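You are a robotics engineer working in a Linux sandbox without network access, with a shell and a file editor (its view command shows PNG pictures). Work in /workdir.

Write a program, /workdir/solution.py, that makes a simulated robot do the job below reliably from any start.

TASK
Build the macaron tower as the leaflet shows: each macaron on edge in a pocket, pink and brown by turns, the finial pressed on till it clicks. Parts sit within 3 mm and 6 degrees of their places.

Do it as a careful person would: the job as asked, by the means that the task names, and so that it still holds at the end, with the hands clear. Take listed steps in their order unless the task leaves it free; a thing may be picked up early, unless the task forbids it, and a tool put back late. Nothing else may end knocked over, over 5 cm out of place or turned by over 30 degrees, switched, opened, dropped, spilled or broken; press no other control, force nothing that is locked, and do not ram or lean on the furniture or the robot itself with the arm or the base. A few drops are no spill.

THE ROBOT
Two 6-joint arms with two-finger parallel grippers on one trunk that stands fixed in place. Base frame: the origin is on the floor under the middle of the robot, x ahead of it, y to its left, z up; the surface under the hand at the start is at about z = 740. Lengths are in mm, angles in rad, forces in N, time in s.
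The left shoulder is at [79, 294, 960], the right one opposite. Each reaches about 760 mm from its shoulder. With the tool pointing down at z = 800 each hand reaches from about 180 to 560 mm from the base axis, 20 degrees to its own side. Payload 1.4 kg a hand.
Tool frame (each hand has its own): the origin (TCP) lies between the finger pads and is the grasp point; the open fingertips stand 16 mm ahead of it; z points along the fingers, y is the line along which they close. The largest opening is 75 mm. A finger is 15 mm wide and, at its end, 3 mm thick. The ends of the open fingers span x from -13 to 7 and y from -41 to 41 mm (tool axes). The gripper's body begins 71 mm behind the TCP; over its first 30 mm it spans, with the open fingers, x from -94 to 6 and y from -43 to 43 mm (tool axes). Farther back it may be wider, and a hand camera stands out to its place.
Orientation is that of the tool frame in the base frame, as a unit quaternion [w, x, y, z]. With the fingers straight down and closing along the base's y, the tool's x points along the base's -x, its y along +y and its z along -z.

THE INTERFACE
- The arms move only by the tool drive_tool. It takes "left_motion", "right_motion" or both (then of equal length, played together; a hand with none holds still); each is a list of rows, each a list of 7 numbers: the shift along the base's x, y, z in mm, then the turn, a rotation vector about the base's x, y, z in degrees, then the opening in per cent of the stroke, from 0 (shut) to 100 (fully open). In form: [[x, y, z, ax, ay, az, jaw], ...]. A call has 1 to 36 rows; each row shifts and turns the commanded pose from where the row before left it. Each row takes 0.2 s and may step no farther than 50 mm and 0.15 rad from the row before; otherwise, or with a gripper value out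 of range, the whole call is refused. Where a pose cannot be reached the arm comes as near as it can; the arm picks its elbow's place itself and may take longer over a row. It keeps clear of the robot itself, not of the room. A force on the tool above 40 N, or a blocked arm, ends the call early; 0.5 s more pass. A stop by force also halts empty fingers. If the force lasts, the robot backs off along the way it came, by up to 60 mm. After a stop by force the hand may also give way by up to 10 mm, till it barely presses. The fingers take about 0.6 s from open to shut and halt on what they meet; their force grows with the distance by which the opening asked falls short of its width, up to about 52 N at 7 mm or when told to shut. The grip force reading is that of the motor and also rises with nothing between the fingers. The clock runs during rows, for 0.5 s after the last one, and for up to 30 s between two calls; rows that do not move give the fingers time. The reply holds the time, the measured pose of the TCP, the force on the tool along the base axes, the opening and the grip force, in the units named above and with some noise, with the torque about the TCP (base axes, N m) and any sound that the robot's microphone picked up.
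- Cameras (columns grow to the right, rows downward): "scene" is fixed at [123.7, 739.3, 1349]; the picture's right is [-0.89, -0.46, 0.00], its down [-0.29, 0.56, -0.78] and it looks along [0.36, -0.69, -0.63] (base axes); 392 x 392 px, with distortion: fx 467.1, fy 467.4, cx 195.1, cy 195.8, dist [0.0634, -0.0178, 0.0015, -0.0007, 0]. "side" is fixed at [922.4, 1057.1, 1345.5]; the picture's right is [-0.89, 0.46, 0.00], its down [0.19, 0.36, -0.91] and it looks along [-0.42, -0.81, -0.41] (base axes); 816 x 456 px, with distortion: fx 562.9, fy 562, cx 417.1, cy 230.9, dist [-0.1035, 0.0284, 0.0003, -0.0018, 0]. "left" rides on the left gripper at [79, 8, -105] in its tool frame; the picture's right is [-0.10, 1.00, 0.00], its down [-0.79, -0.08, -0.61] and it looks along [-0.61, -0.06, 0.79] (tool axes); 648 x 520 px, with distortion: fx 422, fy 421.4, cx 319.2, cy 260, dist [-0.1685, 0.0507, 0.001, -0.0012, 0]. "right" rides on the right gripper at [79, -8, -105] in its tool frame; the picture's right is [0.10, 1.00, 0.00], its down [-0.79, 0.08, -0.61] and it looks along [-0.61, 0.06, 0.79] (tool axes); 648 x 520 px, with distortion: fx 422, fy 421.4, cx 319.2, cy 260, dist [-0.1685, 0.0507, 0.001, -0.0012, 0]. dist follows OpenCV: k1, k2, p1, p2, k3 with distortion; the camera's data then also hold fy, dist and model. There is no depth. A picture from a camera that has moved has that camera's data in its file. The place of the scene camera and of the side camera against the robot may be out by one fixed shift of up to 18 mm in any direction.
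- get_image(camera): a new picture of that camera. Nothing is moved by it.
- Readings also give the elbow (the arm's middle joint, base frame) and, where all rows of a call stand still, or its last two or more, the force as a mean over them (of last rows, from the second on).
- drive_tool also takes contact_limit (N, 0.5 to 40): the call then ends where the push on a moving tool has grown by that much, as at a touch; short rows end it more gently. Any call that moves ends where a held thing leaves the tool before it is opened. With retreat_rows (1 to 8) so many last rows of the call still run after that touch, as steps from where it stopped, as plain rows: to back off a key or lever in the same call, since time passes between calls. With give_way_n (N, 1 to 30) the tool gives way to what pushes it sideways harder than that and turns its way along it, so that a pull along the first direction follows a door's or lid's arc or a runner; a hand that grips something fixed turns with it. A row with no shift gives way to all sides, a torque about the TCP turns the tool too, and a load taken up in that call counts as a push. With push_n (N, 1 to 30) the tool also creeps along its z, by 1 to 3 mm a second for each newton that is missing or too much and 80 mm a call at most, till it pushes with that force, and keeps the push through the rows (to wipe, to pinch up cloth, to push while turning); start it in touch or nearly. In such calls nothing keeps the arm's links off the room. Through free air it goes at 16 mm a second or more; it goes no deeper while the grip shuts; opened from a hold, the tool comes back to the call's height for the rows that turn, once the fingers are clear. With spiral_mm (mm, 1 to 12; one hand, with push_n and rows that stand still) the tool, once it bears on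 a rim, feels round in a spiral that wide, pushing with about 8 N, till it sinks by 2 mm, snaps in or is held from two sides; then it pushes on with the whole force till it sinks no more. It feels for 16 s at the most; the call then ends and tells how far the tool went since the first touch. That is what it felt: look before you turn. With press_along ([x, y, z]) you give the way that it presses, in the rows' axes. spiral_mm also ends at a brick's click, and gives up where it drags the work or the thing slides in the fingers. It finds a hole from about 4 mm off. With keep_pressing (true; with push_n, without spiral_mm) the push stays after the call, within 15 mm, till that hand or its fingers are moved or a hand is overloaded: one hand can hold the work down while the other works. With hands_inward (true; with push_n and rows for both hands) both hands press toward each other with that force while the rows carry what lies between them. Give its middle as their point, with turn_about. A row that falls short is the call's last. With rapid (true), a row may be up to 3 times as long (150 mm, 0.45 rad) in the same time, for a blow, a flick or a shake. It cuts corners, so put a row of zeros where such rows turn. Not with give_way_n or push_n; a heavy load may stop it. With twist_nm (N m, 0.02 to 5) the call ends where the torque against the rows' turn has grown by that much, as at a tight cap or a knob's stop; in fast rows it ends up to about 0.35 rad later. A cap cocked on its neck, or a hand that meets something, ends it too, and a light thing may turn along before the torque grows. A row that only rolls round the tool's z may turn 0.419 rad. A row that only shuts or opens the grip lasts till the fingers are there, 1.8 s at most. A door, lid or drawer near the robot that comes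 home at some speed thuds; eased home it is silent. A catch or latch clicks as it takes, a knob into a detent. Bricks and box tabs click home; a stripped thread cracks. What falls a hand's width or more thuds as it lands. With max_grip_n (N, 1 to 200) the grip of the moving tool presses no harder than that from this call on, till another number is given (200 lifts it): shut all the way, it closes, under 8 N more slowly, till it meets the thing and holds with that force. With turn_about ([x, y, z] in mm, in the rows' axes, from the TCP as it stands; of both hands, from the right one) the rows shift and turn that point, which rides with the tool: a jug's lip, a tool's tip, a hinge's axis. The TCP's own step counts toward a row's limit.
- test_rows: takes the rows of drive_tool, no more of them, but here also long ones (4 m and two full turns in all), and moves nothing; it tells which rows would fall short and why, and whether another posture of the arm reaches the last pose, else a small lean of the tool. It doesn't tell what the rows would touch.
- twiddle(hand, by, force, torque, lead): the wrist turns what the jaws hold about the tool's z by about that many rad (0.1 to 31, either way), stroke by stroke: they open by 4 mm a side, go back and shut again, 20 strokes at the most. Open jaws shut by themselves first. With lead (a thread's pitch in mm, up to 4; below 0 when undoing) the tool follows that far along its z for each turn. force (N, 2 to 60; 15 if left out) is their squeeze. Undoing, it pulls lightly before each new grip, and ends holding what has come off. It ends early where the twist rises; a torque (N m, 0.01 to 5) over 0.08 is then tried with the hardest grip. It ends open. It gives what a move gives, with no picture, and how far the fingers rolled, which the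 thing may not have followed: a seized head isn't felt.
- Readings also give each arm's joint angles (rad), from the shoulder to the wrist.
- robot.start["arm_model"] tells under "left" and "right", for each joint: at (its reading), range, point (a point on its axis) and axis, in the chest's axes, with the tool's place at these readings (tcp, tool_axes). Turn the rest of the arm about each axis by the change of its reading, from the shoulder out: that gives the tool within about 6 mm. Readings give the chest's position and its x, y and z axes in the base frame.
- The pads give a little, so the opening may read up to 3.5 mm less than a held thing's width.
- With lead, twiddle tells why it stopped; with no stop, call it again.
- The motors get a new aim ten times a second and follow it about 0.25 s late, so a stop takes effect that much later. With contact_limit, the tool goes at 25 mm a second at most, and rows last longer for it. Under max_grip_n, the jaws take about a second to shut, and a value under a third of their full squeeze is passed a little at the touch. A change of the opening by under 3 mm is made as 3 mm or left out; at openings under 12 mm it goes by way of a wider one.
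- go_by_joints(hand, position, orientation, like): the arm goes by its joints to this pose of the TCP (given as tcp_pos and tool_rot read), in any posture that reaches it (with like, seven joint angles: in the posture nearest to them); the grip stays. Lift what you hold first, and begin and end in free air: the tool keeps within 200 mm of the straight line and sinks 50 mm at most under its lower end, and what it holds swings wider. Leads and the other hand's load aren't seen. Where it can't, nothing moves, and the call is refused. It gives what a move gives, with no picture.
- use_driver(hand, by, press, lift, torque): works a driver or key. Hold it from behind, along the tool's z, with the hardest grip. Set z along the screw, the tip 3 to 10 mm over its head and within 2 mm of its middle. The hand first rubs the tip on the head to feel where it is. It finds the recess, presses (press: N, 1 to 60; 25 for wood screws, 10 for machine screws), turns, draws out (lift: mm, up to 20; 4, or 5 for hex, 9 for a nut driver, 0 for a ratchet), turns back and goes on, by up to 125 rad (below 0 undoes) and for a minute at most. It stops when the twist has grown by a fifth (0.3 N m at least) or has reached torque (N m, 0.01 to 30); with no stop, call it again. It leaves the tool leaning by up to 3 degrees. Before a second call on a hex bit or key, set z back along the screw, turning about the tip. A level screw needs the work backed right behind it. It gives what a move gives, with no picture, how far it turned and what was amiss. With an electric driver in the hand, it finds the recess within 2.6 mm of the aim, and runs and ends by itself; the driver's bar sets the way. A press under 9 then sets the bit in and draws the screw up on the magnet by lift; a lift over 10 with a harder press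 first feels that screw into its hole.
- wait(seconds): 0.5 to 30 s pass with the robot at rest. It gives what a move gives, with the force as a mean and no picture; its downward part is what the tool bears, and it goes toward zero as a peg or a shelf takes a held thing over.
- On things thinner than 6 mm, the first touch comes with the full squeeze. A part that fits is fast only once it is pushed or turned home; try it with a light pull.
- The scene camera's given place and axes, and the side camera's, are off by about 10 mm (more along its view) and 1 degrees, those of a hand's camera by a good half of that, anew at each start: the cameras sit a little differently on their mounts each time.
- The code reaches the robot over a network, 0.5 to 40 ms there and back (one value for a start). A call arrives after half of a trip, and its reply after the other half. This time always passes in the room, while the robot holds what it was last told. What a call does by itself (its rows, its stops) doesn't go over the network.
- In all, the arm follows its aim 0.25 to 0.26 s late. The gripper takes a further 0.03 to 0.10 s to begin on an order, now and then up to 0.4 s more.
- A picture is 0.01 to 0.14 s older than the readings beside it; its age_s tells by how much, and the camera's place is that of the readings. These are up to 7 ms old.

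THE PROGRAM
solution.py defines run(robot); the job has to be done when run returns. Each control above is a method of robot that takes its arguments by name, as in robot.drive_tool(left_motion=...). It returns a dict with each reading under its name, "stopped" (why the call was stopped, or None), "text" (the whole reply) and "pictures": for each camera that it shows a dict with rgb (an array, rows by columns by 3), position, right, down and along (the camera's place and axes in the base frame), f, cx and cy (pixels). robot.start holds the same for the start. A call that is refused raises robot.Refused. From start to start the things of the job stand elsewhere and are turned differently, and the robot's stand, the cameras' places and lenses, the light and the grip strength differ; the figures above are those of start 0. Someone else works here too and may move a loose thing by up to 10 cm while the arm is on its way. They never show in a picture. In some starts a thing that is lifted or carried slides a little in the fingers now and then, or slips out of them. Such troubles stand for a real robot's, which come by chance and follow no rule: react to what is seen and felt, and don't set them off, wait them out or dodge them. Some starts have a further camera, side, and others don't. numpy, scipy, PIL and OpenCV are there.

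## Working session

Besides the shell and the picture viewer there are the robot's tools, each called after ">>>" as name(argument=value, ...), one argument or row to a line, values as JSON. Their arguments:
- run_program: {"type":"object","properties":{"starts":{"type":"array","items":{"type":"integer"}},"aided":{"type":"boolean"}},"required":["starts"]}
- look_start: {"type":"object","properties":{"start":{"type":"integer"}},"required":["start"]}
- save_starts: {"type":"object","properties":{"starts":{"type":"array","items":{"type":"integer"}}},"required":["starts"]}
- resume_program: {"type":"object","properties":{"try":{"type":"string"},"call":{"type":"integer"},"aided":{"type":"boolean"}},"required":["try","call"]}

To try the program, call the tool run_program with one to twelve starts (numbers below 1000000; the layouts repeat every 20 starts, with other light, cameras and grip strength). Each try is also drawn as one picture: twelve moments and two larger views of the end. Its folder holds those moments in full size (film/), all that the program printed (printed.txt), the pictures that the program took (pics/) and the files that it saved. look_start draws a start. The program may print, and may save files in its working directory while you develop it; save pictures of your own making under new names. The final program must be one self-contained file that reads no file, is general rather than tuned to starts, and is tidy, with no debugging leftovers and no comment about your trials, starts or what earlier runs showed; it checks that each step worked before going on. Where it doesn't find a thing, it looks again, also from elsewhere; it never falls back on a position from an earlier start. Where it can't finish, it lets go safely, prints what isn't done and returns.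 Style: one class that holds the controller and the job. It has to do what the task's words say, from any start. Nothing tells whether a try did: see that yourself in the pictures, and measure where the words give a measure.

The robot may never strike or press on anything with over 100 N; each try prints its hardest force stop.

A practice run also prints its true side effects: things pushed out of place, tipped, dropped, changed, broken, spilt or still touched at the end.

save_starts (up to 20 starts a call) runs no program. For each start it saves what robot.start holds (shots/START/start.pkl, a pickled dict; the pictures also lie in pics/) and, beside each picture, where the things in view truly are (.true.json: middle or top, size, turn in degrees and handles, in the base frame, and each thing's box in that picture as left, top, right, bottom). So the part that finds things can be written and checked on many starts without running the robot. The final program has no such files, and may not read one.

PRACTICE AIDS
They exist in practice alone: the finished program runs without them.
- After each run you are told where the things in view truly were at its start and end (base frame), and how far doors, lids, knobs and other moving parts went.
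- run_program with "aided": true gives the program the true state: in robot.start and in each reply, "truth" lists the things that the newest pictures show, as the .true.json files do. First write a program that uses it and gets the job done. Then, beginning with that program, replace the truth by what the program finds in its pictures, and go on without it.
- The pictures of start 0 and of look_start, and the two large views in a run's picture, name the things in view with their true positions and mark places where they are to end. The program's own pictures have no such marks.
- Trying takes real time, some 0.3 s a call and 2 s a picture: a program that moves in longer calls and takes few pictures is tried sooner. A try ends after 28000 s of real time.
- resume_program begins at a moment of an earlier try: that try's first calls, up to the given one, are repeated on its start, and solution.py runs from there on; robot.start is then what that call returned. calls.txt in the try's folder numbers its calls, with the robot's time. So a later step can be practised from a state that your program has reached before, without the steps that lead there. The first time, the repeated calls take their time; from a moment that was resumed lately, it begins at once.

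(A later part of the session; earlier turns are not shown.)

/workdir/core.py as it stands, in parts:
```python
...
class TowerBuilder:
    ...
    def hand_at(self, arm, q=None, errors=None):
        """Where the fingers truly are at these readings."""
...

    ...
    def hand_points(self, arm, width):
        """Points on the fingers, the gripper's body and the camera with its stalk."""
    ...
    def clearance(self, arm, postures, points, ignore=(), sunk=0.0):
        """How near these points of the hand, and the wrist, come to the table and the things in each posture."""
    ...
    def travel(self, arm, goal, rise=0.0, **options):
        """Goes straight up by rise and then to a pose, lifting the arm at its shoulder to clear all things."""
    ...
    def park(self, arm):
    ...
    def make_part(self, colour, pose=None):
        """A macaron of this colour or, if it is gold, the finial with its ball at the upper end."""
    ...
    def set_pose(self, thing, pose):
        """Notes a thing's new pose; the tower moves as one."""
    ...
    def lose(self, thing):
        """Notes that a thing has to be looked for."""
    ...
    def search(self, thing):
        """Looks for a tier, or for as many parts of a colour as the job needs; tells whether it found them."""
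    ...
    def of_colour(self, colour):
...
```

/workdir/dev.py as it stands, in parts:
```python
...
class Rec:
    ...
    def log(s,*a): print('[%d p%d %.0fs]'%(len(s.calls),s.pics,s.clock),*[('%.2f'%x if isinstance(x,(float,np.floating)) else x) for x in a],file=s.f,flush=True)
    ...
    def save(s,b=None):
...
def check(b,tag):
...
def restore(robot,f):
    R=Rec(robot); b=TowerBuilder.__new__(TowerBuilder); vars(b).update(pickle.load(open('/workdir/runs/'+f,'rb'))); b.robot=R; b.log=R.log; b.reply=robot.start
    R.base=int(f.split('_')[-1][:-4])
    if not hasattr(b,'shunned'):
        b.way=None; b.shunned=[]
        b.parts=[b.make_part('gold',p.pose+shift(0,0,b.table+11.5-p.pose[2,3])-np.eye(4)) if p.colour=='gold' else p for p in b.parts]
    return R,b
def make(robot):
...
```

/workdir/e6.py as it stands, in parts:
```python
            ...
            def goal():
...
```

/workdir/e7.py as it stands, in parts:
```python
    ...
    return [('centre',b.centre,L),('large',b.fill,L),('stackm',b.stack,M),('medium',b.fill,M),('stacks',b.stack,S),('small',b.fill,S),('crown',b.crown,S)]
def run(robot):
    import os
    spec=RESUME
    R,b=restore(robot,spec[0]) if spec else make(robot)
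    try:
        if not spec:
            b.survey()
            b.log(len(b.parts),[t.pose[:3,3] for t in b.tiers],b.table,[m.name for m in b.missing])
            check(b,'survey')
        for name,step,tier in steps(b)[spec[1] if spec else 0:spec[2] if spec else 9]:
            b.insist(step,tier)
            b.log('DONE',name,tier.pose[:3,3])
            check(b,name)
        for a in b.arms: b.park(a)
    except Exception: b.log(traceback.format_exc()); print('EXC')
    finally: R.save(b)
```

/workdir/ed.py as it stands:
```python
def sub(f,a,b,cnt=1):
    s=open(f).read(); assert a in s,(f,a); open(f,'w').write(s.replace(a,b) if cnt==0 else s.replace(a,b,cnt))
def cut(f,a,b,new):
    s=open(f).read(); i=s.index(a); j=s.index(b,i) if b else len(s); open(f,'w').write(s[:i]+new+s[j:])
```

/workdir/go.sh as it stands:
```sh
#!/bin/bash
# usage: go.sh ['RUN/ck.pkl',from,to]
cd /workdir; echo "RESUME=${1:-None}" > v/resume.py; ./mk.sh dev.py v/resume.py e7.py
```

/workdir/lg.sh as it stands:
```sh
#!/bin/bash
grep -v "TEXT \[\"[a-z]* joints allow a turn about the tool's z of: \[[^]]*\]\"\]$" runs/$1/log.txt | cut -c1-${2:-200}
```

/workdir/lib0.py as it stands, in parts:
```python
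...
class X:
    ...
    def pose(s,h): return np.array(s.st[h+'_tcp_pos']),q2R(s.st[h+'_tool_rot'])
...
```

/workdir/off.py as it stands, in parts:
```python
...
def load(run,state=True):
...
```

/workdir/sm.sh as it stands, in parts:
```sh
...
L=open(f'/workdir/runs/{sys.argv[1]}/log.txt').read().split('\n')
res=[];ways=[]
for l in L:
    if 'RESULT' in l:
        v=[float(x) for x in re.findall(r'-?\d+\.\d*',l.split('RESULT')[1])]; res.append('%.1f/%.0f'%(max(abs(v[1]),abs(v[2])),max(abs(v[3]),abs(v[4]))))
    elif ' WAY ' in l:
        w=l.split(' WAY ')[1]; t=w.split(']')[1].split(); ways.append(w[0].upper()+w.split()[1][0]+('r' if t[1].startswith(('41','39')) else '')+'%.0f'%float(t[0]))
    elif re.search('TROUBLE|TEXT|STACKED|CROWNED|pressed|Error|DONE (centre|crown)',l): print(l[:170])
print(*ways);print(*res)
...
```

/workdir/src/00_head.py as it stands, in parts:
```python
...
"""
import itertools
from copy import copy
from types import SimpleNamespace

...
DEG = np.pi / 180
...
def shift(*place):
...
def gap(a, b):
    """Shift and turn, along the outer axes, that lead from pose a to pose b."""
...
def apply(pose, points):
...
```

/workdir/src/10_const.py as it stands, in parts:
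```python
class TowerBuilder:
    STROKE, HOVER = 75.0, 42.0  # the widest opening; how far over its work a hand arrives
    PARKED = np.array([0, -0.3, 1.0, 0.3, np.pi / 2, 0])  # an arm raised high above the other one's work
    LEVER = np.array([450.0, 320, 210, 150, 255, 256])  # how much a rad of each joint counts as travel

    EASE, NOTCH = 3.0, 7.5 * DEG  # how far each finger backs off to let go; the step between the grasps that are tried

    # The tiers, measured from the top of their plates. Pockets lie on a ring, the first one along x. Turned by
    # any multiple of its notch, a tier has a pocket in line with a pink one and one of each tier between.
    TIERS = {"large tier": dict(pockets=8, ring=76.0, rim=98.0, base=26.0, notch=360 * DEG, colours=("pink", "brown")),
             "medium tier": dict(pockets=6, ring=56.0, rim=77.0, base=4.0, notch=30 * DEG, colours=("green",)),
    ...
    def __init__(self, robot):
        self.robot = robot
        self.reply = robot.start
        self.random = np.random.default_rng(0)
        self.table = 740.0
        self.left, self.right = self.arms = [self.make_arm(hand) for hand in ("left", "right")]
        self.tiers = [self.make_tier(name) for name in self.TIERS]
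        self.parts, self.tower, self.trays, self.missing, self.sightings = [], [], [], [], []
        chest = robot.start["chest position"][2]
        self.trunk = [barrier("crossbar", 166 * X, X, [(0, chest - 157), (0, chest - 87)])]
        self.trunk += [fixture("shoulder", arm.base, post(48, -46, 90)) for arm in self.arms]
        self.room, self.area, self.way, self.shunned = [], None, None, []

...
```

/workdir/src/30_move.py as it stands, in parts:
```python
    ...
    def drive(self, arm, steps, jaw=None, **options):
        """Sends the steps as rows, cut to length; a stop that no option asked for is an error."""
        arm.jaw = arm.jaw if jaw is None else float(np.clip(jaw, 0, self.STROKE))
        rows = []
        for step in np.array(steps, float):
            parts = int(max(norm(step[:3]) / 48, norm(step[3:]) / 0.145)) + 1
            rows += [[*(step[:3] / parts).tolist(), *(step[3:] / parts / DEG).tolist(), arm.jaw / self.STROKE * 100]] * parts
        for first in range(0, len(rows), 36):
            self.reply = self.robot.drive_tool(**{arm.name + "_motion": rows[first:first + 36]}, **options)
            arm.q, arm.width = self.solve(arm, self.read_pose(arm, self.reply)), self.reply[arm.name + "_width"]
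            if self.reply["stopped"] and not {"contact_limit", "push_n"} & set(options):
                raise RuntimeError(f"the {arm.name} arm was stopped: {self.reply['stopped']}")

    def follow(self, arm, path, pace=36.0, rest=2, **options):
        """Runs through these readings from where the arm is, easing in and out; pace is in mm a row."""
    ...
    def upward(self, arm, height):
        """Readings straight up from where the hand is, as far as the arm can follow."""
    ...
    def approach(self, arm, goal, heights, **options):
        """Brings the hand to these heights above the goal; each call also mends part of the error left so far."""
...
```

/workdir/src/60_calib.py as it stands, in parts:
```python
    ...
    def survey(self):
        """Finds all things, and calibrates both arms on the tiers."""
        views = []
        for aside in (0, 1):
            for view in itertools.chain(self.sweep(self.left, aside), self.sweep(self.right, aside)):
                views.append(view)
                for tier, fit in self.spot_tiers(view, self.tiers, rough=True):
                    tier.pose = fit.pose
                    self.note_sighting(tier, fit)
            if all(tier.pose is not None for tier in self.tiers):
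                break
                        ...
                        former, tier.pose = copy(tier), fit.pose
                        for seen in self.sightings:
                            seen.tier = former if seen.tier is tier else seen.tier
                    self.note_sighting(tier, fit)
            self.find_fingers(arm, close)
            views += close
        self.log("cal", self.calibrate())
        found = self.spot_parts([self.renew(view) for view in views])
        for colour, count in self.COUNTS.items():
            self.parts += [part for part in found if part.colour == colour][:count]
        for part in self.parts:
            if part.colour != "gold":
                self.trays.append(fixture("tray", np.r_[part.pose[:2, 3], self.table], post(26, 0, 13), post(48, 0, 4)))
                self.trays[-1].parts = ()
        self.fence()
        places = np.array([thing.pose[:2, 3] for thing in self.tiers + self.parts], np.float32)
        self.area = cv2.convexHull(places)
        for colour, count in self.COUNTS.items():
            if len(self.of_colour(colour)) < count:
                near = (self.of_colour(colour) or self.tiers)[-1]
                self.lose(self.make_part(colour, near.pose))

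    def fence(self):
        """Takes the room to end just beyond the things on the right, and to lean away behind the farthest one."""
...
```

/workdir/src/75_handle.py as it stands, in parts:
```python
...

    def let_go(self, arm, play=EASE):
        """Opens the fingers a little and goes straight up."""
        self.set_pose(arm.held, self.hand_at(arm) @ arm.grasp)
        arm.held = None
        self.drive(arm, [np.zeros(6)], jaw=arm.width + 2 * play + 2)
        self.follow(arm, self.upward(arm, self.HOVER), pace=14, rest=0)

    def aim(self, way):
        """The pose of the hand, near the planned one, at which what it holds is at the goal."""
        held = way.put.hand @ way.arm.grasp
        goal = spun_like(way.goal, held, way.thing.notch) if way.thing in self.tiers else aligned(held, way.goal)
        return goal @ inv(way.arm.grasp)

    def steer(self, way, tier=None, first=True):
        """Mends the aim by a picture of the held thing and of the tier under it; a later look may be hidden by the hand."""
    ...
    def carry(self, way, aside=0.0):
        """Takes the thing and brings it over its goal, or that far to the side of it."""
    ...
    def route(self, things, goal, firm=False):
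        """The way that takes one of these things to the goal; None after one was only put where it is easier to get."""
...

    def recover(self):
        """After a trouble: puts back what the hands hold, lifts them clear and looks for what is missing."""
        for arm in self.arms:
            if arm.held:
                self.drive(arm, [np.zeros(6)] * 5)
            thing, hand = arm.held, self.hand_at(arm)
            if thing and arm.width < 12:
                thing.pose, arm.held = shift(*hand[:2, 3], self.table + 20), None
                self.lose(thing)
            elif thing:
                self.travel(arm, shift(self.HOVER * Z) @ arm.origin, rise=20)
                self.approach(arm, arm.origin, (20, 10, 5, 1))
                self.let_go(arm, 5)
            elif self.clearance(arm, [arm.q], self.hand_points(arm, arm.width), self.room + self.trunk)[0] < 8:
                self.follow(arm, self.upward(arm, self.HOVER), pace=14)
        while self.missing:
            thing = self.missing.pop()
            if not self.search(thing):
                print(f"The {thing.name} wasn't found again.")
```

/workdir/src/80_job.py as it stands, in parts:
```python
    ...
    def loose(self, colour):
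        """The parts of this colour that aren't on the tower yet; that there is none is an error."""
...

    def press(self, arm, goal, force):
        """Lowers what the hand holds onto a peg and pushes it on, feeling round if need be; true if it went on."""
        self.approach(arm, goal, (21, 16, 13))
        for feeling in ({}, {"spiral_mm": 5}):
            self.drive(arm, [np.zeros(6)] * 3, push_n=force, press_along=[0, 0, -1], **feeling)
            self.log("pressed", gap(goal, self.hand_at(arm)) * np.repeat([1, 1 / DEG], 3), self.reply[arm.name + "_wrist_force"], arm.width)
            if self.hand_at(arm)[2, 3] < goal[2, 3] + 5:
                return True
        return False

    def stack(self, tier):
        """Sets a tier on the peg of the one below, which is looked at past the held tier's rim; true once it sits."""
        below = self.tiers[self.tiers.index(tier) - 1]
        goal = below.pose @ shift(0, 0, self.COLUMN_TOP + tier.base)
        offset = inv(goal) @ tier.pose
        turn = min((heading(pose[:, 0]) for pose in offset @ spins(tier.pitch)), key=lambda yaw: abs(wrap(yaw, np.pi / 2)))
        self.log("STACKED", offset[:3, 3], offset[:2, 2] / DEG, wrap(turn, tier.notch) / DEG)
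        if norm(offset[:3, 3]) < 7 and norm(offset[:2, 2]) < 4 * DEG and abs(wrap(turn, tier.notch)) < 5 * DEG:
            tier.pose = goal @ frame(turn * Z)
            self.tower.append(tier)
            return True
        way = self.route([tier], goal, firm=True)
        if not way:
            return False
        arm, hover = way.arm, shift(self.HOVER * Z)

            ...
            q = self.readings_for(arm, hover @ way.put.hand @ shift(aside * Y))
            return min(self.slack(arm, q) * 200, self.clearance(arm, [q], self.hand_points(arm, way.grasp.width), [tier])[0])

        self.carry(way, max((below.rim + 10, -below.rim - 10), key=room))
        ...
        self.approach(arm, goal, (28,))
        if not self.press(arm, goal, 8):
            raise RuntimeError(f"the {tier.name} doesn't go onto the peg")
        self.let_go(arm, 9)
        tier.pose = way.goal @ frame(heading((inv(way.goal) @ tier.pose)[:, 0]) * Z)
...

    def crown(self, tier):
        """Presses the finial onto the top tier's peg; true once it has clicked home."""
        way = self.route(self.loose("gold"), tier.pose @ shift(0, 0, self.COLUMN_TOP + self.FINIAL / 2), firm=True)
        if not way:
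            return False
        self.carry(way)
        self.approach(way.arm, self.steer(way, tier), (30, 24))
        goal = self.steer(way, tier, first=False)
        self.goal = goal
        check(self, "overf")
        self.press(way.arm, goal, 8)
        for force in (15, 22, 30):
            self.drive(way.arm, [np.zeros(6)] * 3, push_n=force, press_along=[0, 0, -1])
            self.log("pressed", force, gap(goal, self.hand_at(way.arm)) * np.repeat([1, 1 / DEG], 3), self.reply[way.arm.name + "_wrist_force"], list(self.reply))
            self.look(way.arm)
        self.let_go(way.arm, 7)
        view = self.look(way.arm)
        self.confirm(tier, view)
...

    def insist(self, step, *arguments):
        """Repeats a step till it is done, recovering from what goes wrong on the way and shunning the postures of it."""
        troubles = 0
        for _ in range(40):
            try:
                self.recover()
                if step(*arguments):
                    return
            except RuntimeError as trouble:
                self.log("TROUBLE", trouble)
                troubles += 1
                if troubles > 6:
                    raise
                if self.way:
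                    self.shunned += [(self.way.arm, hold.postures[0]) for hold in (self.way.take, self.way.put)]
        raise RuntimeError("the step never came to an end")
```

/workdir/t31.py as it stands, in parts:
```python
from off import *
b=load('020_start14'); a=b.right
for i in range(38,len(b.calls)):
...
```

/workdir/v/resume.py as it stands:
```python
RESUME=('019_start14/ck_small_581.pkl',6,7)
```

View /workdir/v/a.jpg

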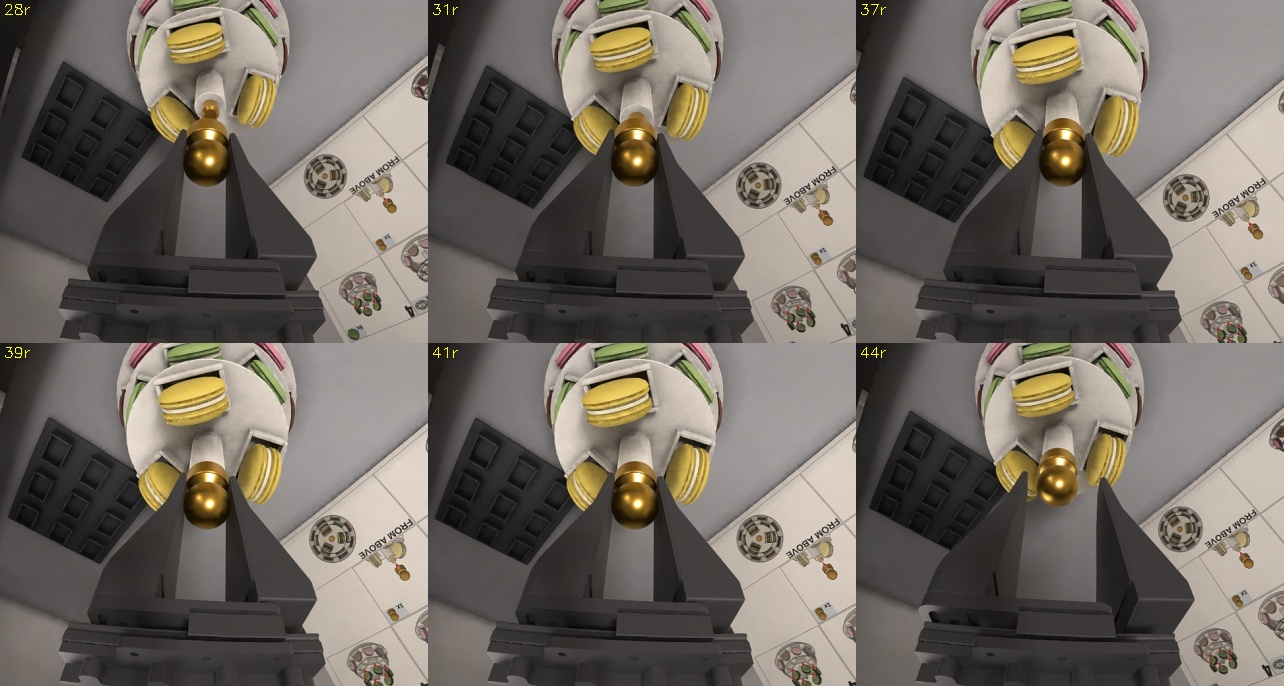

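```bash
cd /workdir; python3 - <<'E'
from off import *
b=load('020_start14'); r=b.calls[37][2]; print({k:v for k,v in r.items() if not k.startswith(('left','right','chest')) and k!='text'})
from ed import *
sub('src/10_const.py','[0, -0.3, 1.0, 0.3, np.pi / 2, 0]','[0, -0.3, 1.15, 0.45, np.pi / 2, 0]')
sub('src/10_const.py','self.room, self.area, self.way, self.shunned = [], None, None, []','self.room, self.area, self.way, self.shunned, self.clicked = [], None, None, [], False')
sub('src/30_move.py','''            if self.reply["stopped"] and''','''            self.clicked |= bool(re.search("heard:.*(snap|click)", self.reply["text"]))
            if self.reply["stopped"] and''')
sub('src/00_head.py','import itertools\n','import itertools\nimport re\n')
cut('src/75_handle.py','    def let_go(','    def aim(','''    def let_go(self, arm, play=EASE):
        """Opens the fingers a little and goes straight up, till they are well above the thing."""
        thing = arm.held
        self.set_pose(thing, self.hand_at(arm) @ arm.grasp)
        arm.held, top = None, max(apply(thing.pose, body.skin)[:, 2].max() for body in thing.parts)
        self.drive(arm, [np.zeros(6)], jaw=arm.width + 2 * play + 2)
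        self.follow(arm, self.upward(arm, top + 32 - self.hand_at(arm)[2, 3]), pace=14, rest=0)

''')
cut('src/80_job.py','    def press(','    def stack(','''    def press(self, arm, goal, force):
        """Lowers what the hand holds onto a peg, feeling round if need be, pushes it home and eases off again."""
        def push(newtons, **options):
            self.drive(arm, [np.zeros(6)] * 4, push_n=newtons, press_along=[0, 0, -1], **options)
            self.log("pressed", newtons, gap(goal, self.hand_at(arm)) * np.repeat([1, 1 / DEG], 3), self.reply[arm.name + "_wrist_force"], arm.width)
            return self.hand_at(arm)[2, 3] < goal[2, 3] + 7

        self.approach(arm, goal, (21, 16, 13))
        went_on = push(7) or push(10, spiral_mm=5)
        if went_on and force:
            push(force)
        push(1)
        if not went_on:
            raise RuntimeError(f"the {arm.held.name} doesn't go onto the peg")

''')
sub('src/80_job.py','''        if not self.press(arm, goal, 8):
            raise RuntimeError(f"the {tier.name} doesn't go onto the peg")
''','''        self.press(arm, goal, 0)
''')
sub('src/80_job.py','if norm(offset[:3, 3]) < 7 and norm(offset[:2, 2]) < 4 * DEG','if norm(offset[:3, 3] * [1, 1, 1.5]) < 10 and norm(offset[:2, 2]) < 4 * DEG')
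cut('src/80_job.py','    def crown(','    def insist(','''    def crown(self, tier):
        """Presses the finial onto the top tier's peg; true once it has clicked home."""
        way = self.route(self.loose("gold"), tier.pose @ shift(0, 0, self.COLUMN_TOP + self.FINIAL / 2), firm=True)
        if not way:
            return False
        self.carry(way)
        self.approach(way.arm, self.steer(way, tier), (30, 24))
        check(self, "overf")
        self.clicked = False
        self.press(way.arm, self.steer(way, tier, first=False), 30)
        if not self.clicked:
            raise RuntimeError("the finial didn't click")
        self.let_go(way.arm, 7)
        self.tower.append(way.thing)
        return True

''')
sub('dev.py',"    if not hasattr(b,'shunned'):","    b.clicked=False\n    if not hasattr(b,'shunned'):")
E
./go.sh "('019_start13/ck_small_497.pkl',6,7)"
```

```text
{'stopped': None, 'clock': 1068.5, 'heard': 'snap', 'pictures': {}}
```

>>> resume_program(
  try="019_start13",
  call=497,
)

```text
start 13: the program ran to its end; ended at 1006 s after 59 calls; force stops 0; side effects: none; picture: runs/021_start13/film.png
truly, at the start (base frame, mm): large tier middle [462.0, -101.0, 785.0], turned -89.0 degrees; pink macaron middle [319.0, 66.0, 765.0], turned -85.0 degrees; brown macaron middle [375.0, 71.0, 765.0], turned -85.0 degrees; pink macaron middle [313.0, 131.0, 765.0], turned -85.0 degrees; brown macaron middle [369.0, 137.0, 765.0], turned -85.0 degrees; pink macaron middle [307.0, 197.0, 765.0], turned -85.0 degrees; brown macaron middle [362.0, 202.0, 765.0], turned -85.0 degrees; pink macaron middle [300.0, 263.0, 765.0], turned -85.0 degrees; brown macaron middle [356.0, 268.0, 765.0], turned -85.0 degrees; medium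 tier middle [523.0, 158.0, 774.0], turned 161.0 degrees; green macaron middle [347.0, -423.0, 765.0], turned -93.0 degrees; green macaron middle [350.0, -357.0, 765.0], turned -93.0 degrees; green macaron middle [353.0, -291.0, 765.0], turned -93.0 degrees; green macaron middle [291.0, -420.0, 765.0], turned -93.0 degrees; green macaron middle [294.0, -354.0, 765.0], turned -93.0 degrees; green macaron middle [297.0, -288.0, 765.0], turned -93.0 degrees
truly, at the end (base frame, mm): large tier middle [362.0, -88.0, 785.0], turned -90.0 degrees; pink macaron middle [439.0, -89.0, 787.0], turned -90.0 degrees; brown macaron middle [414.0, -34.0, 787.0], turned 135.0 degrees; pink macaron middle [364.0, -165.0, 787.0], turned 179.0 degrees; brown macaron middle [417.0, -141.0, 787.0], turned -135.0 degrees; pink macaron middle [285.0, -90.0, 787.0], turned -90.0 degrees; brown macaron middle [307.0, -141.0, 787.0], turned -46.0 degrees; pink macaron middle [362.0, -11.0, 787.0], turned 2.0 degrees; brown macaron middle [308.0, -35.0, 787.0], turned -134.0 degrees; medium tier middle [363.0, -88.0, 852.0], turned 118.0 degrees; green macaron middle [314.0, -114.0, 843.0], turned 118.0 degrees; green macaron middle [315.0, -60.0, 843.0], turned 58.0 degrees; green macaron middle [411.0, -116.0, 843.0], turned -122.0 degrees; green macaron middle [413.0, -62.0, 843.0], turned 118.0 degrees; green macaron middle [361.0, -144.0, 843.0], turned -2.0 degrees; green macaron middle [364.0, -32.0, 843.0], turned 178.0 degrees
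```

```bash
cd /workdir && ./lg.sh 021_start13 200; python3 - <<'E'
from ed import *
sub('src/30_move.py','''bool(re.search("heard:.*(snap|click)", self.reply["text"]))''','''any(sound in str(self.reply.get("heard")) for sound in ("snap", "click"))''')
sub('src/00_head.py','import re\n','')
E
```

```text
[0 p0 0s] WAY right finial [ 500.04 -442.53  752.99] 3.11 23.00 [-0.34  1.02  1.14  0.92  1.59  0.68] [ 0.68  1.19  0.81  1.16  1.44 -1.8 ] False False
[4 p1 908s] refit finial 98 1.00 [-3.77  1.14  3.47 -2.24 -1.44 -1.3 ]
[9 p1 914s] took finial [ 0.44  0.25 -0.61  0.14  0.06  0.01] 21.00 53.10
[12 p2 924s] held finial 45 0.98 [ 1.21  0.01 -0.42 -0.06  0.37 -1.46] 21.00
[20 p3 933s] refit finial 98 1.00 [0.1  2.05 3.38 0.49 1.62 0.23]
[20 p3 933s] WAY right finial [469.83  11.82 758.68] 13.39 23.00 [0.86 1.08 1.14 0.76 2.45 1.45] [-0.11  1.06  1.4   0.96  0.95  1.16] False False
[22 p4 945s] refit finial 83 1.00 [-6.66  3.83 -3.71 -0.47 -0.69  0.07]
[27 p4 951s] took finial [ 0.63 -0.66 -0.13 -0.04 -1.11 -0.37] 22.50 53.40
[29 p5 958s] held finial 27 1.00 [-1.   -0.07  1.27 -0.35 -0.11 -1.04] 22.30
[37 p6 967s] refit finial 38 1.00 [-1.01  2.05  0.52  0.17  0.13  0.13]
[37 p6 967s] WAY right finial [ 449.09 -205.88  762.77] 0.59 23.00 [0.19 0.87 1.47 0.8  1.53 0.5 ] [ 0.72  0.32  1.55  1.24  1.55 -1.61] False False
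[39 p7 972s] refit finial 68 0.88 [-1.11  3.28  1.26 -1.23  0.34  0.86]
[44 p7 978s] took finial [-0.09  0.14 -0.12 -0.03 -0.12  0.05] 23.10 53.10
[47 p8 987s] refit small tier 95 1.00 [ 1.69  0.39  0.64 -0.06  1.3   0.14]
[47 p8 987s] held finial 35 0.97 [ 0.85 -0.13 -0.59  0.4  -1.23  0.24] 23.10
[50 p9 989s] refit small tier 88 1.00 [ 0.16  0.17 -0.58  0.21  0.4   0.21]
[50 p9 989s] held finial 33 0.94 [ 0.29 -0.06 -0.38  0.01 -0.32  0.51] 23.10
[54 p9 994s] pressed 7 [ 1.62 -2.74  3.66 -0.41 -0.62  0.08] [-2.6, -1.8, 4.8] 23.10
[55 p9 995s] TEXT ['heard: snap']
[55 p9 995s] pressed 30 [-1.21 -4.91 -3.87 -0.87 -0.55  0.24] [-2.9, 1.6, 27.0] 23.10
[56 p9 996s] pressed 1 [ 2.05 -2.32  3.16 -0.57 -0.42  0.23] [-6.0, -5.1, -3.7] 23.10
[58 p9 999s] DONE crown [361.75 -92.76 883.53]
```

```bash
cd /workdir && python3 - <<'E'
from ed import *
cut('src/75_handle.py','    def recover(',None,'''    def empty_hand(self, arm):
        """Puts back what the hand holds, or notes that it has been dropped, and lifts the hand clear."""
        if arm.held:
            self.drive(arm, [np.zeros(6)] * 5)
        if arm.held and arm.width < 12:
            thing, arm.held = arm.held, None
            thing.pose = shift(*self.hand_at(arm)[:2, 3], self.table + 20)
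            self.lose(thing)
        if arm.held:
            self.travel(arm, shift(self.HOVER * Z) @ arm.origin, rise=25)
            self.approach(arm, arm.origin, (20, 10, 5, 1))
            self.let_go(arm, 5)
        elif self.clearance(arm, [arm.q], self.hand_points(arm, arm.width), self.room + self.trunk)[0] < 8:
            self.follow(arm, self.upward(arm, self.HOVER), pace=14)

    def recover(self):
        """After a trouble: empties the hands and looks for what is missing."""
        for arm in self.arms:
            self.empty_hand(arm)
        while self.missing:
            self.search(self.missing[-1])
            self.missing.pop()

''')
cut('src/80_job.py','    def insist(',None,'''    def insist(self, step, *arguments):
        """Repeats a step till it is done, recovering from what goes wrong on the way and shunning the postures of it."""
        troubles = 0
        for _ in range(60):
            try:
                self.recover()
                if step(*arguments):
                    return
            except (RuntimeError, self.robot.Refused) as trouble:
                self.log("TROUBLE", trouble)
                troubles += 1
                if troubles > 9:
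                    raise
                if self.way:
                    self.shunned += [(self.way.arm, hold.postures[0]) for hold in (self.way.take, self.way.put)]
        raise RuntimeError("the step never came to an end")

    def steps(self):
        """The job in the leaflet's order: what each step is called, its method and what that works on."""
        large, medium, small = self.tiers
        return [("finding the parts", self.survey), ("placing the large tier", self.centre, large),
                ("the pink and brown macarons", self.fill, large), ("the medium tier", self.stack, medium),
                ("the green macarons", self.fill, medium), ("the small tier", self.stack, small),
                ("the yellow macarons", self.fill, small), ("the finial", self.crown, small),
                ("the last look", self.fill, small)]

    def build(self):
        """Does the job as far as it can be done, and leaves both hands empty and raised."""
        steps = self.steps()
        try:
            while steps:
                self.insist(*steps[0][1:])
                steps.pop(0)
            print("The tower is built.")
        except (RuntimeError, ValueError, self.robot.Refused) as trouble:
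            print(f"Stopped because {trouble}. Not done: {', '.join(step[0] for step in steps)}.")
        for arm, action in itertools.product(self.arms, (self.empty_hand, self.park)):
            try:
                action(arm)
            except (RuntimeError, ValueError, self.robot.Refused) as trouble:
                print(f"The {arm.name} hand may not be clear: {trouble}.")
''')
open('src/90_run.py','w').write('''

def run(robot):
    TowerBuilder(robot).build()
''')
sub('src/60_calib.py','''        """Finds all things, and calibrates both arms on the tiers."""
        views = []''','''        """Finds all things, and calibrates both arms on the tiers."""
        views, self.sightings = [], []''')
sub('src/60_calib.py','''                self.lose(self.make_part(colour, near.pose))
''','''                self.lose(self.make_part(colour, near.pose))
        return True
''')
sub('src/60_calib.py','''        for colour, count in self.COUNTS.items():
            if len(self.of_colour(colour)) < count:''','''        self.log("FOUND", len(self.parts), [t.pose[:3, 3] for t in self.tiers + self.of_colour("gold")], self.table)
        for colour, count in self.COUNTS.items():
            if len(self.of_colour(colour)) < count:''')
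open('e7.py','w').write('''NAMES=['survey','centre','large','stackm','medium','stacks','small','crown','last']
def run(robot):
    spec=RESUME
    R,b=restore(robot,spec[0]) if spec else make(robot)
    try:
        for name,step in list(zip(NAMES,b.steps()))[spec[1] if spec else 0:spec[2] if spec else 9]:
            b.insist(*step[1:])
            b.log('DONE',name,b.tiers[0].pose[:3,3])
            check(b,name)
        for a in b.arms: b.park(a)
        print('BUILT')
    except Exception: b.log(traceback.format_exc()); print('EXC')
    finally: R.save(b)
''')
sub('sm.sh',"TROUBLE|TEXT|STACKED|CROWNED|pressed|Error|DONE (centre|crown)","TROUBLE|TEXT|Error|FOUND|DONE (centre|last)")
sub('sm.sh',"    elif re.search","    elif 'STACKED' in l:\n        v=[float(x) for x in re.findall(r'-?\\d+\\.\\d*',l.split('STACKED')[1])]\n        if abs(v[2])<30: res.append('S%.0f,%.0f,%.0f/%.0f/%.0f'%(*v[:3],max(abs(v[3]),abs(v[4])),v[5]))\n    elif 'pressed' in l:\n        v=[float(x) for x in re.findall(r'-?\\d+\\.?\\d*',l.split('pressed')[1])]\n        if v[0]>1: ways.append('(%.0f:%.0f,%.0f,%.0f)'%tuple(v[:4]))\n    elif 'heard: snap' in l: ways.append('SNAP')\n    elif re.search")
sub('sm.sh',"print(l[:170])","print(l[:170]) if l[l.find(']'):][:60]!=last else 0; last=l[l.find(']'):][:60]")
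sub('sm.sh',"res=[];ways=[]","res=[];ways=[];last=''")
sub('sm.sh',"res.append('%.1f/%.0f'","res.append('%.0f/%.0f'")
E
./go.sh; python3 replay.py 019_start13; tail -3 /tmp/rp/log.txt | cut -c1-200
```

```text
replay ends at 29 of 497
[26 p12 54s] cal [0.44 1.61 3.95 1.41 2.27 1.18 1.63 1.35 3.93 2.14 1.62 1.96 2.37 1.43]
```

>>> run_program(
  starts=[6,8,12,17],
)

```text
start 6: the program ran to its end; ended at 906 s after 535 calls; force stops 0; side effects: none; picture: runs/022_start6/film.png
truly, at the start (base frame, mm): large tier middle [566.0, -49.0, 785.0], turned -87.0 degrees; pink macaron middle [355.0, 124.0, 765.0], turned -89.0 degrees; brown macaron middle [411.0, 125.0, 765.0], turned -89.0 degrees; pink macaron middle [354.0, 190.0, 765.0], turned -89.0 degrees; brown macaron middle [410.0, 191.0, 765.0], turned -89.0 degrees; pink macaron middle [353.0, 256.0, 765.0], turned -89.0 degrees; brown macaron middle [409.0, 257.0, 765.0], turned -89.0 degrees; pink macaron middle [351.0, 322.0, 765.0], turned -89.0 degrees; brown macaron middle [407.0, 323.0, 765.0], turned -89.0 degrees; medium tier middle [565.0, 217.0, 774.0], turned 102.0 degrees; green macaron middle [448.0, -379.0, 765.0], turned -79.0 degrees; green macaron middle [435.0, -314.0, 765.0], turned -79.0 degrees; green macaron middle [423.0, -249.0, 765.0], turned -79.0 degrees; green macaron middle [393.0, -390.0, 765.0], turned -79.0 degrees; green macaron middle [380.0, -325.0, 765.0], turned -79.0 degrees; green macaron middle [368.0, -260.0, 765.0], turned -79.0 degrees
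truly, at the end (base frame, mm): large tier middle [423.0, -35.0, 785.0], turned -90.0 degrees; pink macaron middle [498.0, -35.0, 787.0], turned 91.0 degrees; brown macaron middle [479.0, -88.0, 787.0], turned -135.0 degrees; pink macaron middle [426.0, -111.0, 787.0], turned -1.0 degrees; brown macaron middle [475.0, 20.0, 787.0], turned -45.0 degrees; pink macaron middle [425.0, 42.0, 787.0], turned 1.0 degrees; brown macaron middle [370.0, 19.0, 787.0], turned -134.0 degrees; pink macaron middle [349.0, -34.0, 787.0], turned -89.0 degrees; brown macaron middle [369.0, -87.0, 787.0], turned -44.0 degrees; medium tier middle [423.0, -35.0, 852.0], turned 60.0 degrees; green macaron middle [422.0, -92.0, 843.0], turned 0.0 degrees; green macaron middle [472.0, -60.0, 843.0], turned 60.0 degrees; green macaron middle [375.0, -5.0, 843.0], turned 60.0 degrees; green macaron middle [374.0, -64.0, 843.0], turned 120.0 degrees; green macaron middle [421.0, 20.0, 843.0], turned 0.0 degrees; green macaron middle [470.0, -5.0, 843.0], turned -60.0 degrees
EXC

start 8: the program ran to its end; ended at 757 s after 471 calls; force stops 0; side effects: none; picture: runs/022_start8/film.png
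truly, at the start (base frame, mm): large tier middle [475.0, 110.0, 785.0], turned -90.0 degrees; pink macaron middle [291.0, 265.0, 765.0], turned -92.0 degrees; brown macaron middle [347.0, 264.0, 765.0], turned -92.0 degrees; pink macaron middle [293.0, 331.0, 765.0], turned -92.0 degrees; brown macaron middle [349.0, 330.0, 765.0], turned -92.0 degrees; pink macaron middle [294.0, 397.0, 765.0], turned -92.0 degrees; brown macaron middle [350.0, 396.0, 765.0], turned -92.0 degrees; pink macaron middle [296.0, 463.0, 765.0], turned -92.0 degrees; brown macaron middle [352.0, 462.0, 765.0], turned -92.0 degrees; medium tier middle [552.0, 339.0, 774.0], turned -112.0 degrees; green macaron middle [383.0, -207.0, 765.0], turned -90.0 degrees; green macaron middle [383.0, -141.0, 765.0], turned -90.0 degrees; green macaron middle [384.0, -75.0, 765.0], turned -90.0 degrees; green macaron middle [327.0, -207.0, 765.0], turned -90.0 degrees; green macaron middle [327.0, -141.0, 765.0], turned -90.0 degrees; green macaron middle [328.0, -75.0, 765.0], turned -90.0 degrees
truly, at the end (base frame, mm): large tier middle [364.0, 91.0, 785.0], turned -106.0 degrees; pink macaron middle [431.0, 128.0, 787.0], turned -61.0 degrees; brown macaron middle [341.0, 18.0, 787.0], turned -16.0 degrees; pink macaron middle [298.0, 54.0, 787.0], turned 118.0 degrees; brown macaron middle [385.0, 163.0, 787.0], turned 164.0 degrees; pink macaron middle [327.0, 158.0, 787.0], turned -151.0 degrees; brown macaron middle [291.0, 112.0, 787.0], turned 74.0 degrees; pink macaron middle [402.0, 24.0, 787.0], turned -151.0 degrees; brown macaron middle [436.0, 70.0, 787.0], turned 74.0 degrees; medium tier middle [364.0, 91.0, 852.0], turned 89.0 degrees; green macaron middle [334.0, 43.0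, 843.0], turned 149.0 degrees; green macaron middle [307.0, 91.0, 843.0], turned -91.0 degrees; green macaron middle [335.0, 140.0, 843.0], turned 29.0 degrees; green macaron middle [390.0, 41.0, 843.0], turned -151.0 degrees; green macaron middle [391.0, 140.0, 843.0], turned -31.0 degrees; green macaron middle [420.0, 92.0, 843.0], turned -91.0 degrees
EXC

start 12: the program ran to its end; ended at 1242 s after 610 calls; force stops 2, the hardest at 48 N; side effects: mac finial is still touched; picture: runs/022_start12/film.png
truly, at the start (base frame, mm): large tier middle [394.0, 86.0, 785.0], turned -172.0 degrees; pink macaron middle [211.0, 279.0, 765.0], turned -85.0 degrees; brown macaron middle [267.0, 284.0, 765.0], turned -85.0 degrees; pink macaron middle [206.0, 345.0, 765.0], turned -85.0 degrees; brown macaron middle [261.0, 350.0, 765.0], turned -85.0 degrees; pink macaron middle [200.0, 411.0, 765.0], turned -85.0 degrees; brown macaron middle [256.0, 416.0, 765.0], turned -85.0 degrees; pink macaron middle [194.0, 477.0, 765.0], turned -85.0 degrees; brown macaron middle [250.0, 481.0, 765.0], turned -85.0 degrees; medium tier middle [432.0, 385.0, 774.0], turned -33.0 degrees; green macaron middle [270.0, -223.0, 765.0], turned -92.0 degrees; green macaron middle [273.0, -157.0, 765.0], turned -92.0 degrees; green macaron middle [276.0, -91.0, 765.0], turned -92.0 degrees; green macaron middle [214.0, -221.0, 765.0], turned -92.0 degrees; green macaron middle [217.0, -155.0, 765.0], turned -92.0 degrees; green macaron middle [220.0, -89.0, 765.0], turned -92.0 degrees
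truly, at the end (base frame, mm): large tier middle [337.0, 65.0, 785.0], turned -172.0 degrees; pink macaron middle [292.0, 3.0, 787.0], turned 143.0 degrees; brown macaron middle [262.0, 55.0, 787.0], turned -82.0 degrees; pink macaron middle [382.0, 124.0, 787.0], turned -37.0 degrees; brown macaron middle [326.0, 141.0, 787.0], turned -172.0 degrees; pink macaron middle [397.0, 21.0, 787.0], turned -126.0 degrees; brown macaron middle [412.0, 76.0, 787.0], turned 98.0 degrees; pink macaron middle [277.0, 110.0, 787.0], turned -127.0 degrees; brown macaron middle [348.0, -10.0, 787.0], turned -171.0 degrees; medium tier middle [336.0, 64.0, 852.0], turned -52.0 degrees; green macaron middle [292.0, 29.0, 843.0], turned -52.0 degrees; green macaron middle [284.0, 83.0, 843.0], turned 68.0 degrees; green macaron middle [380.0, 101.0, 843.0], turned -52.0 degrees; green macaron middle [343.0, 8.0, 843.0], turned 4.0 degrees; green macaron middle [532.0, 2.0, 751.0], turned -112.0 degrees; green macaron middle [328.0, 120.0, 843.0], turned 8.0 degrees
EXC

start 17: the program ran to its end; ended at 773 s after 460 calls; force stops 0; side effects: none; picture: runs/022_start17/film.png
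truly, at the start (base frame, mm): large tier middle [493.0, 31.0, 785.0], turned -91.0 degrees; pink macaron middle [285.0, 156.0, 765.0], turned -87.0 degrees; brown macaron middle [341.0, 159.0, 765.0], turned -87.0 degrees; pink macaron middle [282.0, 222.0, 765.0], turned -87.0 degrees; brown macaron middle [338.0, 225.0, 765.0], turned -87.0 degrees; pink macaron middle [279.0, 288.0, 765.0], turned -87.0 degrees; brown macaron middle [335.0, 291.0, 765.0], turned -87.0 degrees; pink macaron middle [276.0, 354.0, 765.0], turned -87.0 degrees; brown macaron middle [332.0, 357.0, 765.0], turned -87.0 degrees; medium tier middle [510.0, 301.0, 774.0], turned 94.0 degrees; green macaron middle [320.0, -275.0, 765.0], turned -89.0 degrees; green macaron middle [319.0, -209.0, 765.0], turned -89.0 degrees; green macaron middle [318.0, -143.0, 765.0], turned -89.0 degrees; green macaron middle [264.0, -276.0, 765.0], turned -89.0 degrees; green macaron middle [263.0, -210.0, 765.0], turned -89.0 degrees; green macaron middle [262.0, -144.0, 765.0], turned -89.0 degrees
truly, at the end (base frame, mm): large tier middle [417.0, 21.0, 785.0], turned -88.0 degrees; pink macaron middle [472.0, -33.0, 787.0], turned -133.0 degrees; brown macaron middle [415.0, 99.0, 787.0], turned -178.0 degrees; pink macaron middle [470.0, 75.0, 787.0], turned -43.0 degrees; brown macaron middle [494.0, 22.0, 787.0], turned 91.0 degrees; pink macaron middle [363.0, 74.0, 787.0], turned 47.0 degrees; brown macaron middle [418.0, -55.0, 787.0], turned 3.0 degrees; pink macaron middle [366.0, -35.0, 787.0], turned 137.0 degrees; brown macaron middle [341.0, 20.0, 787.0], turned 92.0 degrees; medium tier middle [417.0, 21.0, 852.0], turned -133.0 degrees; green macaron middle [402.0, -32.0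, 843.0], turned 167.0 degrees; green macaron middle [362.0, 5.0, 843.0], turned -73.0 degrees; green macaron middle [430.0, 77.0, 843.0], turned -13.0 degrees; green macaron middle [375.0, 58.0, 843.0], turned -134.0 degrees; green macaron middle [456.0, -19.0, 843.0], turned -133.0 degrees; green macaron middle [470.0, 38.0, 843.0], turned -73.0 degrees
EXC
```

```bash
cd /workdir; ./sm.sh 022_start6 022_start8 022_start12 022_start17 | cut -c1-330
```

```text
== 022_start6
[49 p22 109s] FOUND 18 [array([561.59, -45.88, 767.43]), array([559.83, 219.46, 745.43]), array([ 642.39, -483.47,  745.43]), array([ 687.71, -324.88,  752.56])] 741.43
[61 p24 153s] DONE centre [415.85 -29.81 768.19]
[238 p60 412s] TEXT ['stopped in row 5 (left hand): the held thing left the tool; the commanded pose is now the measured one']
[238 p60 412s] TROUBLE the left arm was stopped: stopped in row 5 (left hand): the held thing left the tool; the commanded pose is now the measured one
[258 p63 459s] TEXT ['the left tool went since the first touch: [2.9, 2.2, -11.6]', 'stopped in row 4 (left hand): it sank and bears again, or is held from two sides; the
[423 p95 720s] TEXT ['the right tool went since the first touch: [0.2, -3.2, -12.2]', 'stopped in row 4 (right hand): it sank and bears again, or is held from two sides; 
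[499 p111 838s] TROUBLE the finial isn't in the right hand as it should be
[521 p113 882s] TEXT ['heard: thud', 'stopped in row 2 (right hand): the held thing left the tool; the commanded pose is now the measured one']
[521 p113 882s] TROUBLE the right arm was stopped: stopped in row 2 (right hand): the held thing left the tool; the commanded pose is now the measured one
[532 p115 902s] TEXT ['stopped in row 5 (right hand): the held thing left the tool; the commanded pose is now the measured one']
[532 p115 902s] TROUBLE the right arm was stopped: stopped in row 5 (right hand): the held thing left the tool; the commanded pose is now the measured one
[535 p116 906s] TROUBLE no hand can bring a finial to its place
    raise RuntimeError(f"no hand can bring a {things[0].name} to its place")
RuntimeError: no hand can bring a finial to its place
Rl5 Rb5 Rp3 Lp4 Lb1 Lb1 Lb0 Lp0 Lp0 Lm1 Lm2 (7:-2,-0,12) (10:1,2,1) Rgr4 Rg1 Rg1 Rg0 Rg0 Rg0 Rs11 Rs3 (7:0,4,16) (10:-0,2,5) Ry1 Ry1 Ry1 Rf22 Rf23 Rf15
2/1 1/0 2/1 2/0 2/1 1/0 2/1 2/1 1/3 4/1 3/0 1/0 3/2 2/2 2/1 1/0 S-1,1,-0/0/-0 1/3 1/1 2/1 2/1 1/1 2/0 1/0 3/1 0/1 1/2 2/1 2/1 S2,0,5/0/-0 4/0 4/1 0/1 4/0 6/1 5/2
== 022_start8
[49 p22 102s] FOUND 18 [array([475.4 , 106.16, 767.71]), array([556.39, 334.54, 745.71]), array([ 599.38, -106.36,  745.71]), array([ 704.48, -246.9 ,  752.05])] 741.71
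[60 p24 134s] DONE centre [363.36  88.14 769.03]
[245 p60 427s] TEXT ['the left tool went since the first touch: [-2.1, 3.2, -11.8]', 'stopped in row 4 (left hand): it sank and bears again, or is held from two sides; th
[466 p105 743s] TEXT ['stopped in row 2 (right hand): the held thing left the tool; the commanded pose is now the measured one']
[466 p105 743s] TROUBLE the right arm was stopped: stopped in row 2 (right hand): the held thing left the tool; the commanded pose is now the measured one
[469 p106 753s] TROUBLE the finial isn't where it was
[471 p107 757s] TROUBLE no hand can bring a finial to its place
    raise RuntimeError(f"no hand can bring a {things[0].name} to its place")
RuntimeError: no hand can bring a finial to its place
Ll0 Lb0 Lb0 Lb0 Lb0 Lp0 Lp0 Lp0 Lp0 Lm1 (7:1,-0,12) (10:-1,3,1) Lg1 Lg1 Lg2 Rg1 Rg1 Rg0 Rs11 (7:0,-0,2) Ly3 Ry2 Ry1 Rf12 Rf14
1/0 0/1 2/0 0/1 1/1 1/2 1/1 0/1 0/0 2/0 1/0 1/1 0/1 0/1 1/1 1/0 S-1,-2,1/0/-0 2/0 2/0 2/1 1/0 2/2 1/1 2/2 2/1 1/1 2/1 1/1 3/3 S0,1,3/1/0 1/1 0/1 1/1 1/0 1/1 2/1
== 022_start12
[49 p22 109s] FOUND 18 [array([390.04,  83.15, 767.82]), array([432.09, 381.66, 745.82]), array([ 458.82, -105.8 ,  745.82]), array([ 524.21, -224.33,  753.99])] 741.82
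[60 p24 142s] DONE centre [331.22  60.27 770.25]
[489 p111 796s] TROUBLE the finial doesn't go onto the peg
[491 p111 803s] TEXT ['heard: thud, thud']
[506 p113 833s] TROUBLE the small tier isn't where it was
[566 p136 1110s] TROUBLE the finial isn't where it was
[573 p138 1131s] TEXT ['stops so far: 1, the hardest at 48 N', 'stopped in row 4 (right hand): the force on the tool passed its limit at 48 N (the readings are from after
[573 p138 1131s] TROUBLE the right arm was stopped: stopped in row 4 (right hand): the force on the tool passed its limit at 48 N (the readings are from after the stop); 
[574 p138 1139s] TEXT ['stops so far: 1, the hardest at 48 N']
[575 p139 1139s] TROUBLE the finial isn't where it was
[576 p139 1141s] TEXT ['stops so far: 1, the hardest at 48 N']
[579 p141 1155s] TROUBLE the finial isn't where it was
[580 p141 1158s] TEXT ['stops so far: 1, the hardest at 48 N']
[586 p143 1176s] TEXT ['stops so far: 2, the hardest at 48 N', 'stopped in row 4 (right hand): the force on the tool passed its limit at 42 N (the readings are from after
[586 p143 1176s] TROUBLE the right arm was stopped: stopped in row 4 (right hand): the force on the tool passed its limit at 42 N (the readings are from after the stop); 
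[587 p143 1186s] TEXT ['stops so far: 2, the hardest at 48 N']
[588 p144 1186s] TROUBLE the finial isn't where it was
[589 p144 1188s] TEXT ['stops so far: 2, the hardest at 48 N']
[599 p146 1211s] TROUBLE the right hand didn't get hold of the finial
[600 p146 1214s] TEXT ['stops so far: 2, the hardest at 48 N']
[610 p149 1242s] TROUBLE the small tier isn't where it was
    raise RuntimeError(f"the {thing.name} isn't where it was")
RuntimeError: the small tier isn't where it was
Ll0 Lpr6 Lpr2 Lpr2 Lpr3 Lb0 Lb0 Lb0 Lb0 Lm0 (7:-0,-1,2) Lg0 Lg1 Lgr3 Rg1 Rgr4 Rgr3 Rs1 (7:-0,1,2) Ry2 Ry1 Ry1 Rf1 Rf21 (7:-1,2,8) SNAP (10:-3,-2,7) Rf24 Rf26 Rf1 Rf1 Rf29 Rf3 Rf3 Rf4 Rf28
1/0 1/1 1/0 1/1 2/2 1/0 1/1 1/1 1/1 1/1 1/0 1/0 0/1 1/2 2/1 1/0 S1,0,3/0/0 2/1 2/1 1/2 1/0 1/1 2/1 3/0 1/1 2/2 0/1 2/1 3/1 S2,2,3/1/0 5/1 3/1 4/1 4/0 1/2 4/1
== 022_start17
[49 p22 112s] FOUND 18 [array([500.63,  37.95, 766.81]), array([514.45, 307.94, 744.81]), array([ 538.1 , -176.39,  744.81]), array([ 641.18, -309.08,  748.75])] 740.81
[60 p24 148s] DONE centre [421.54  24.19 769.08]
[460 p104 773s] TROUBLE no hand can bring a yellow macaron to its place
    raise RuntimeError(f"no hand can bring a {things[0].name} to its place")
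RuntimeError: no hand can bring a yellow macaron to its place
Ll1 Rp4 Lb3 Lb2 Lp1 Lb0 Lbr2 Lp0 Lp0 Lm0 (7:1,1,2) Lg3 Lg2 Rg2 Rg2 Rg1 Rgr5 Rs3 (7:2,-1,6) Ry2 Ry2 Ry2
2/0 2/1 2/1 2/1 1/0 1/1 2/1 1/0 2/1 2/1 1/4 1/4 2/0 1/1 1/1 2/1 S-1,-1,3/0/-0 0/0 2/0 2/1 2/0 2/0 1/0 2/6 2/1 2/0 2/1 3/1 1/1 S2,3,4/2/1 3/1 5/1 4/0 7/2 1/2 2/2
```

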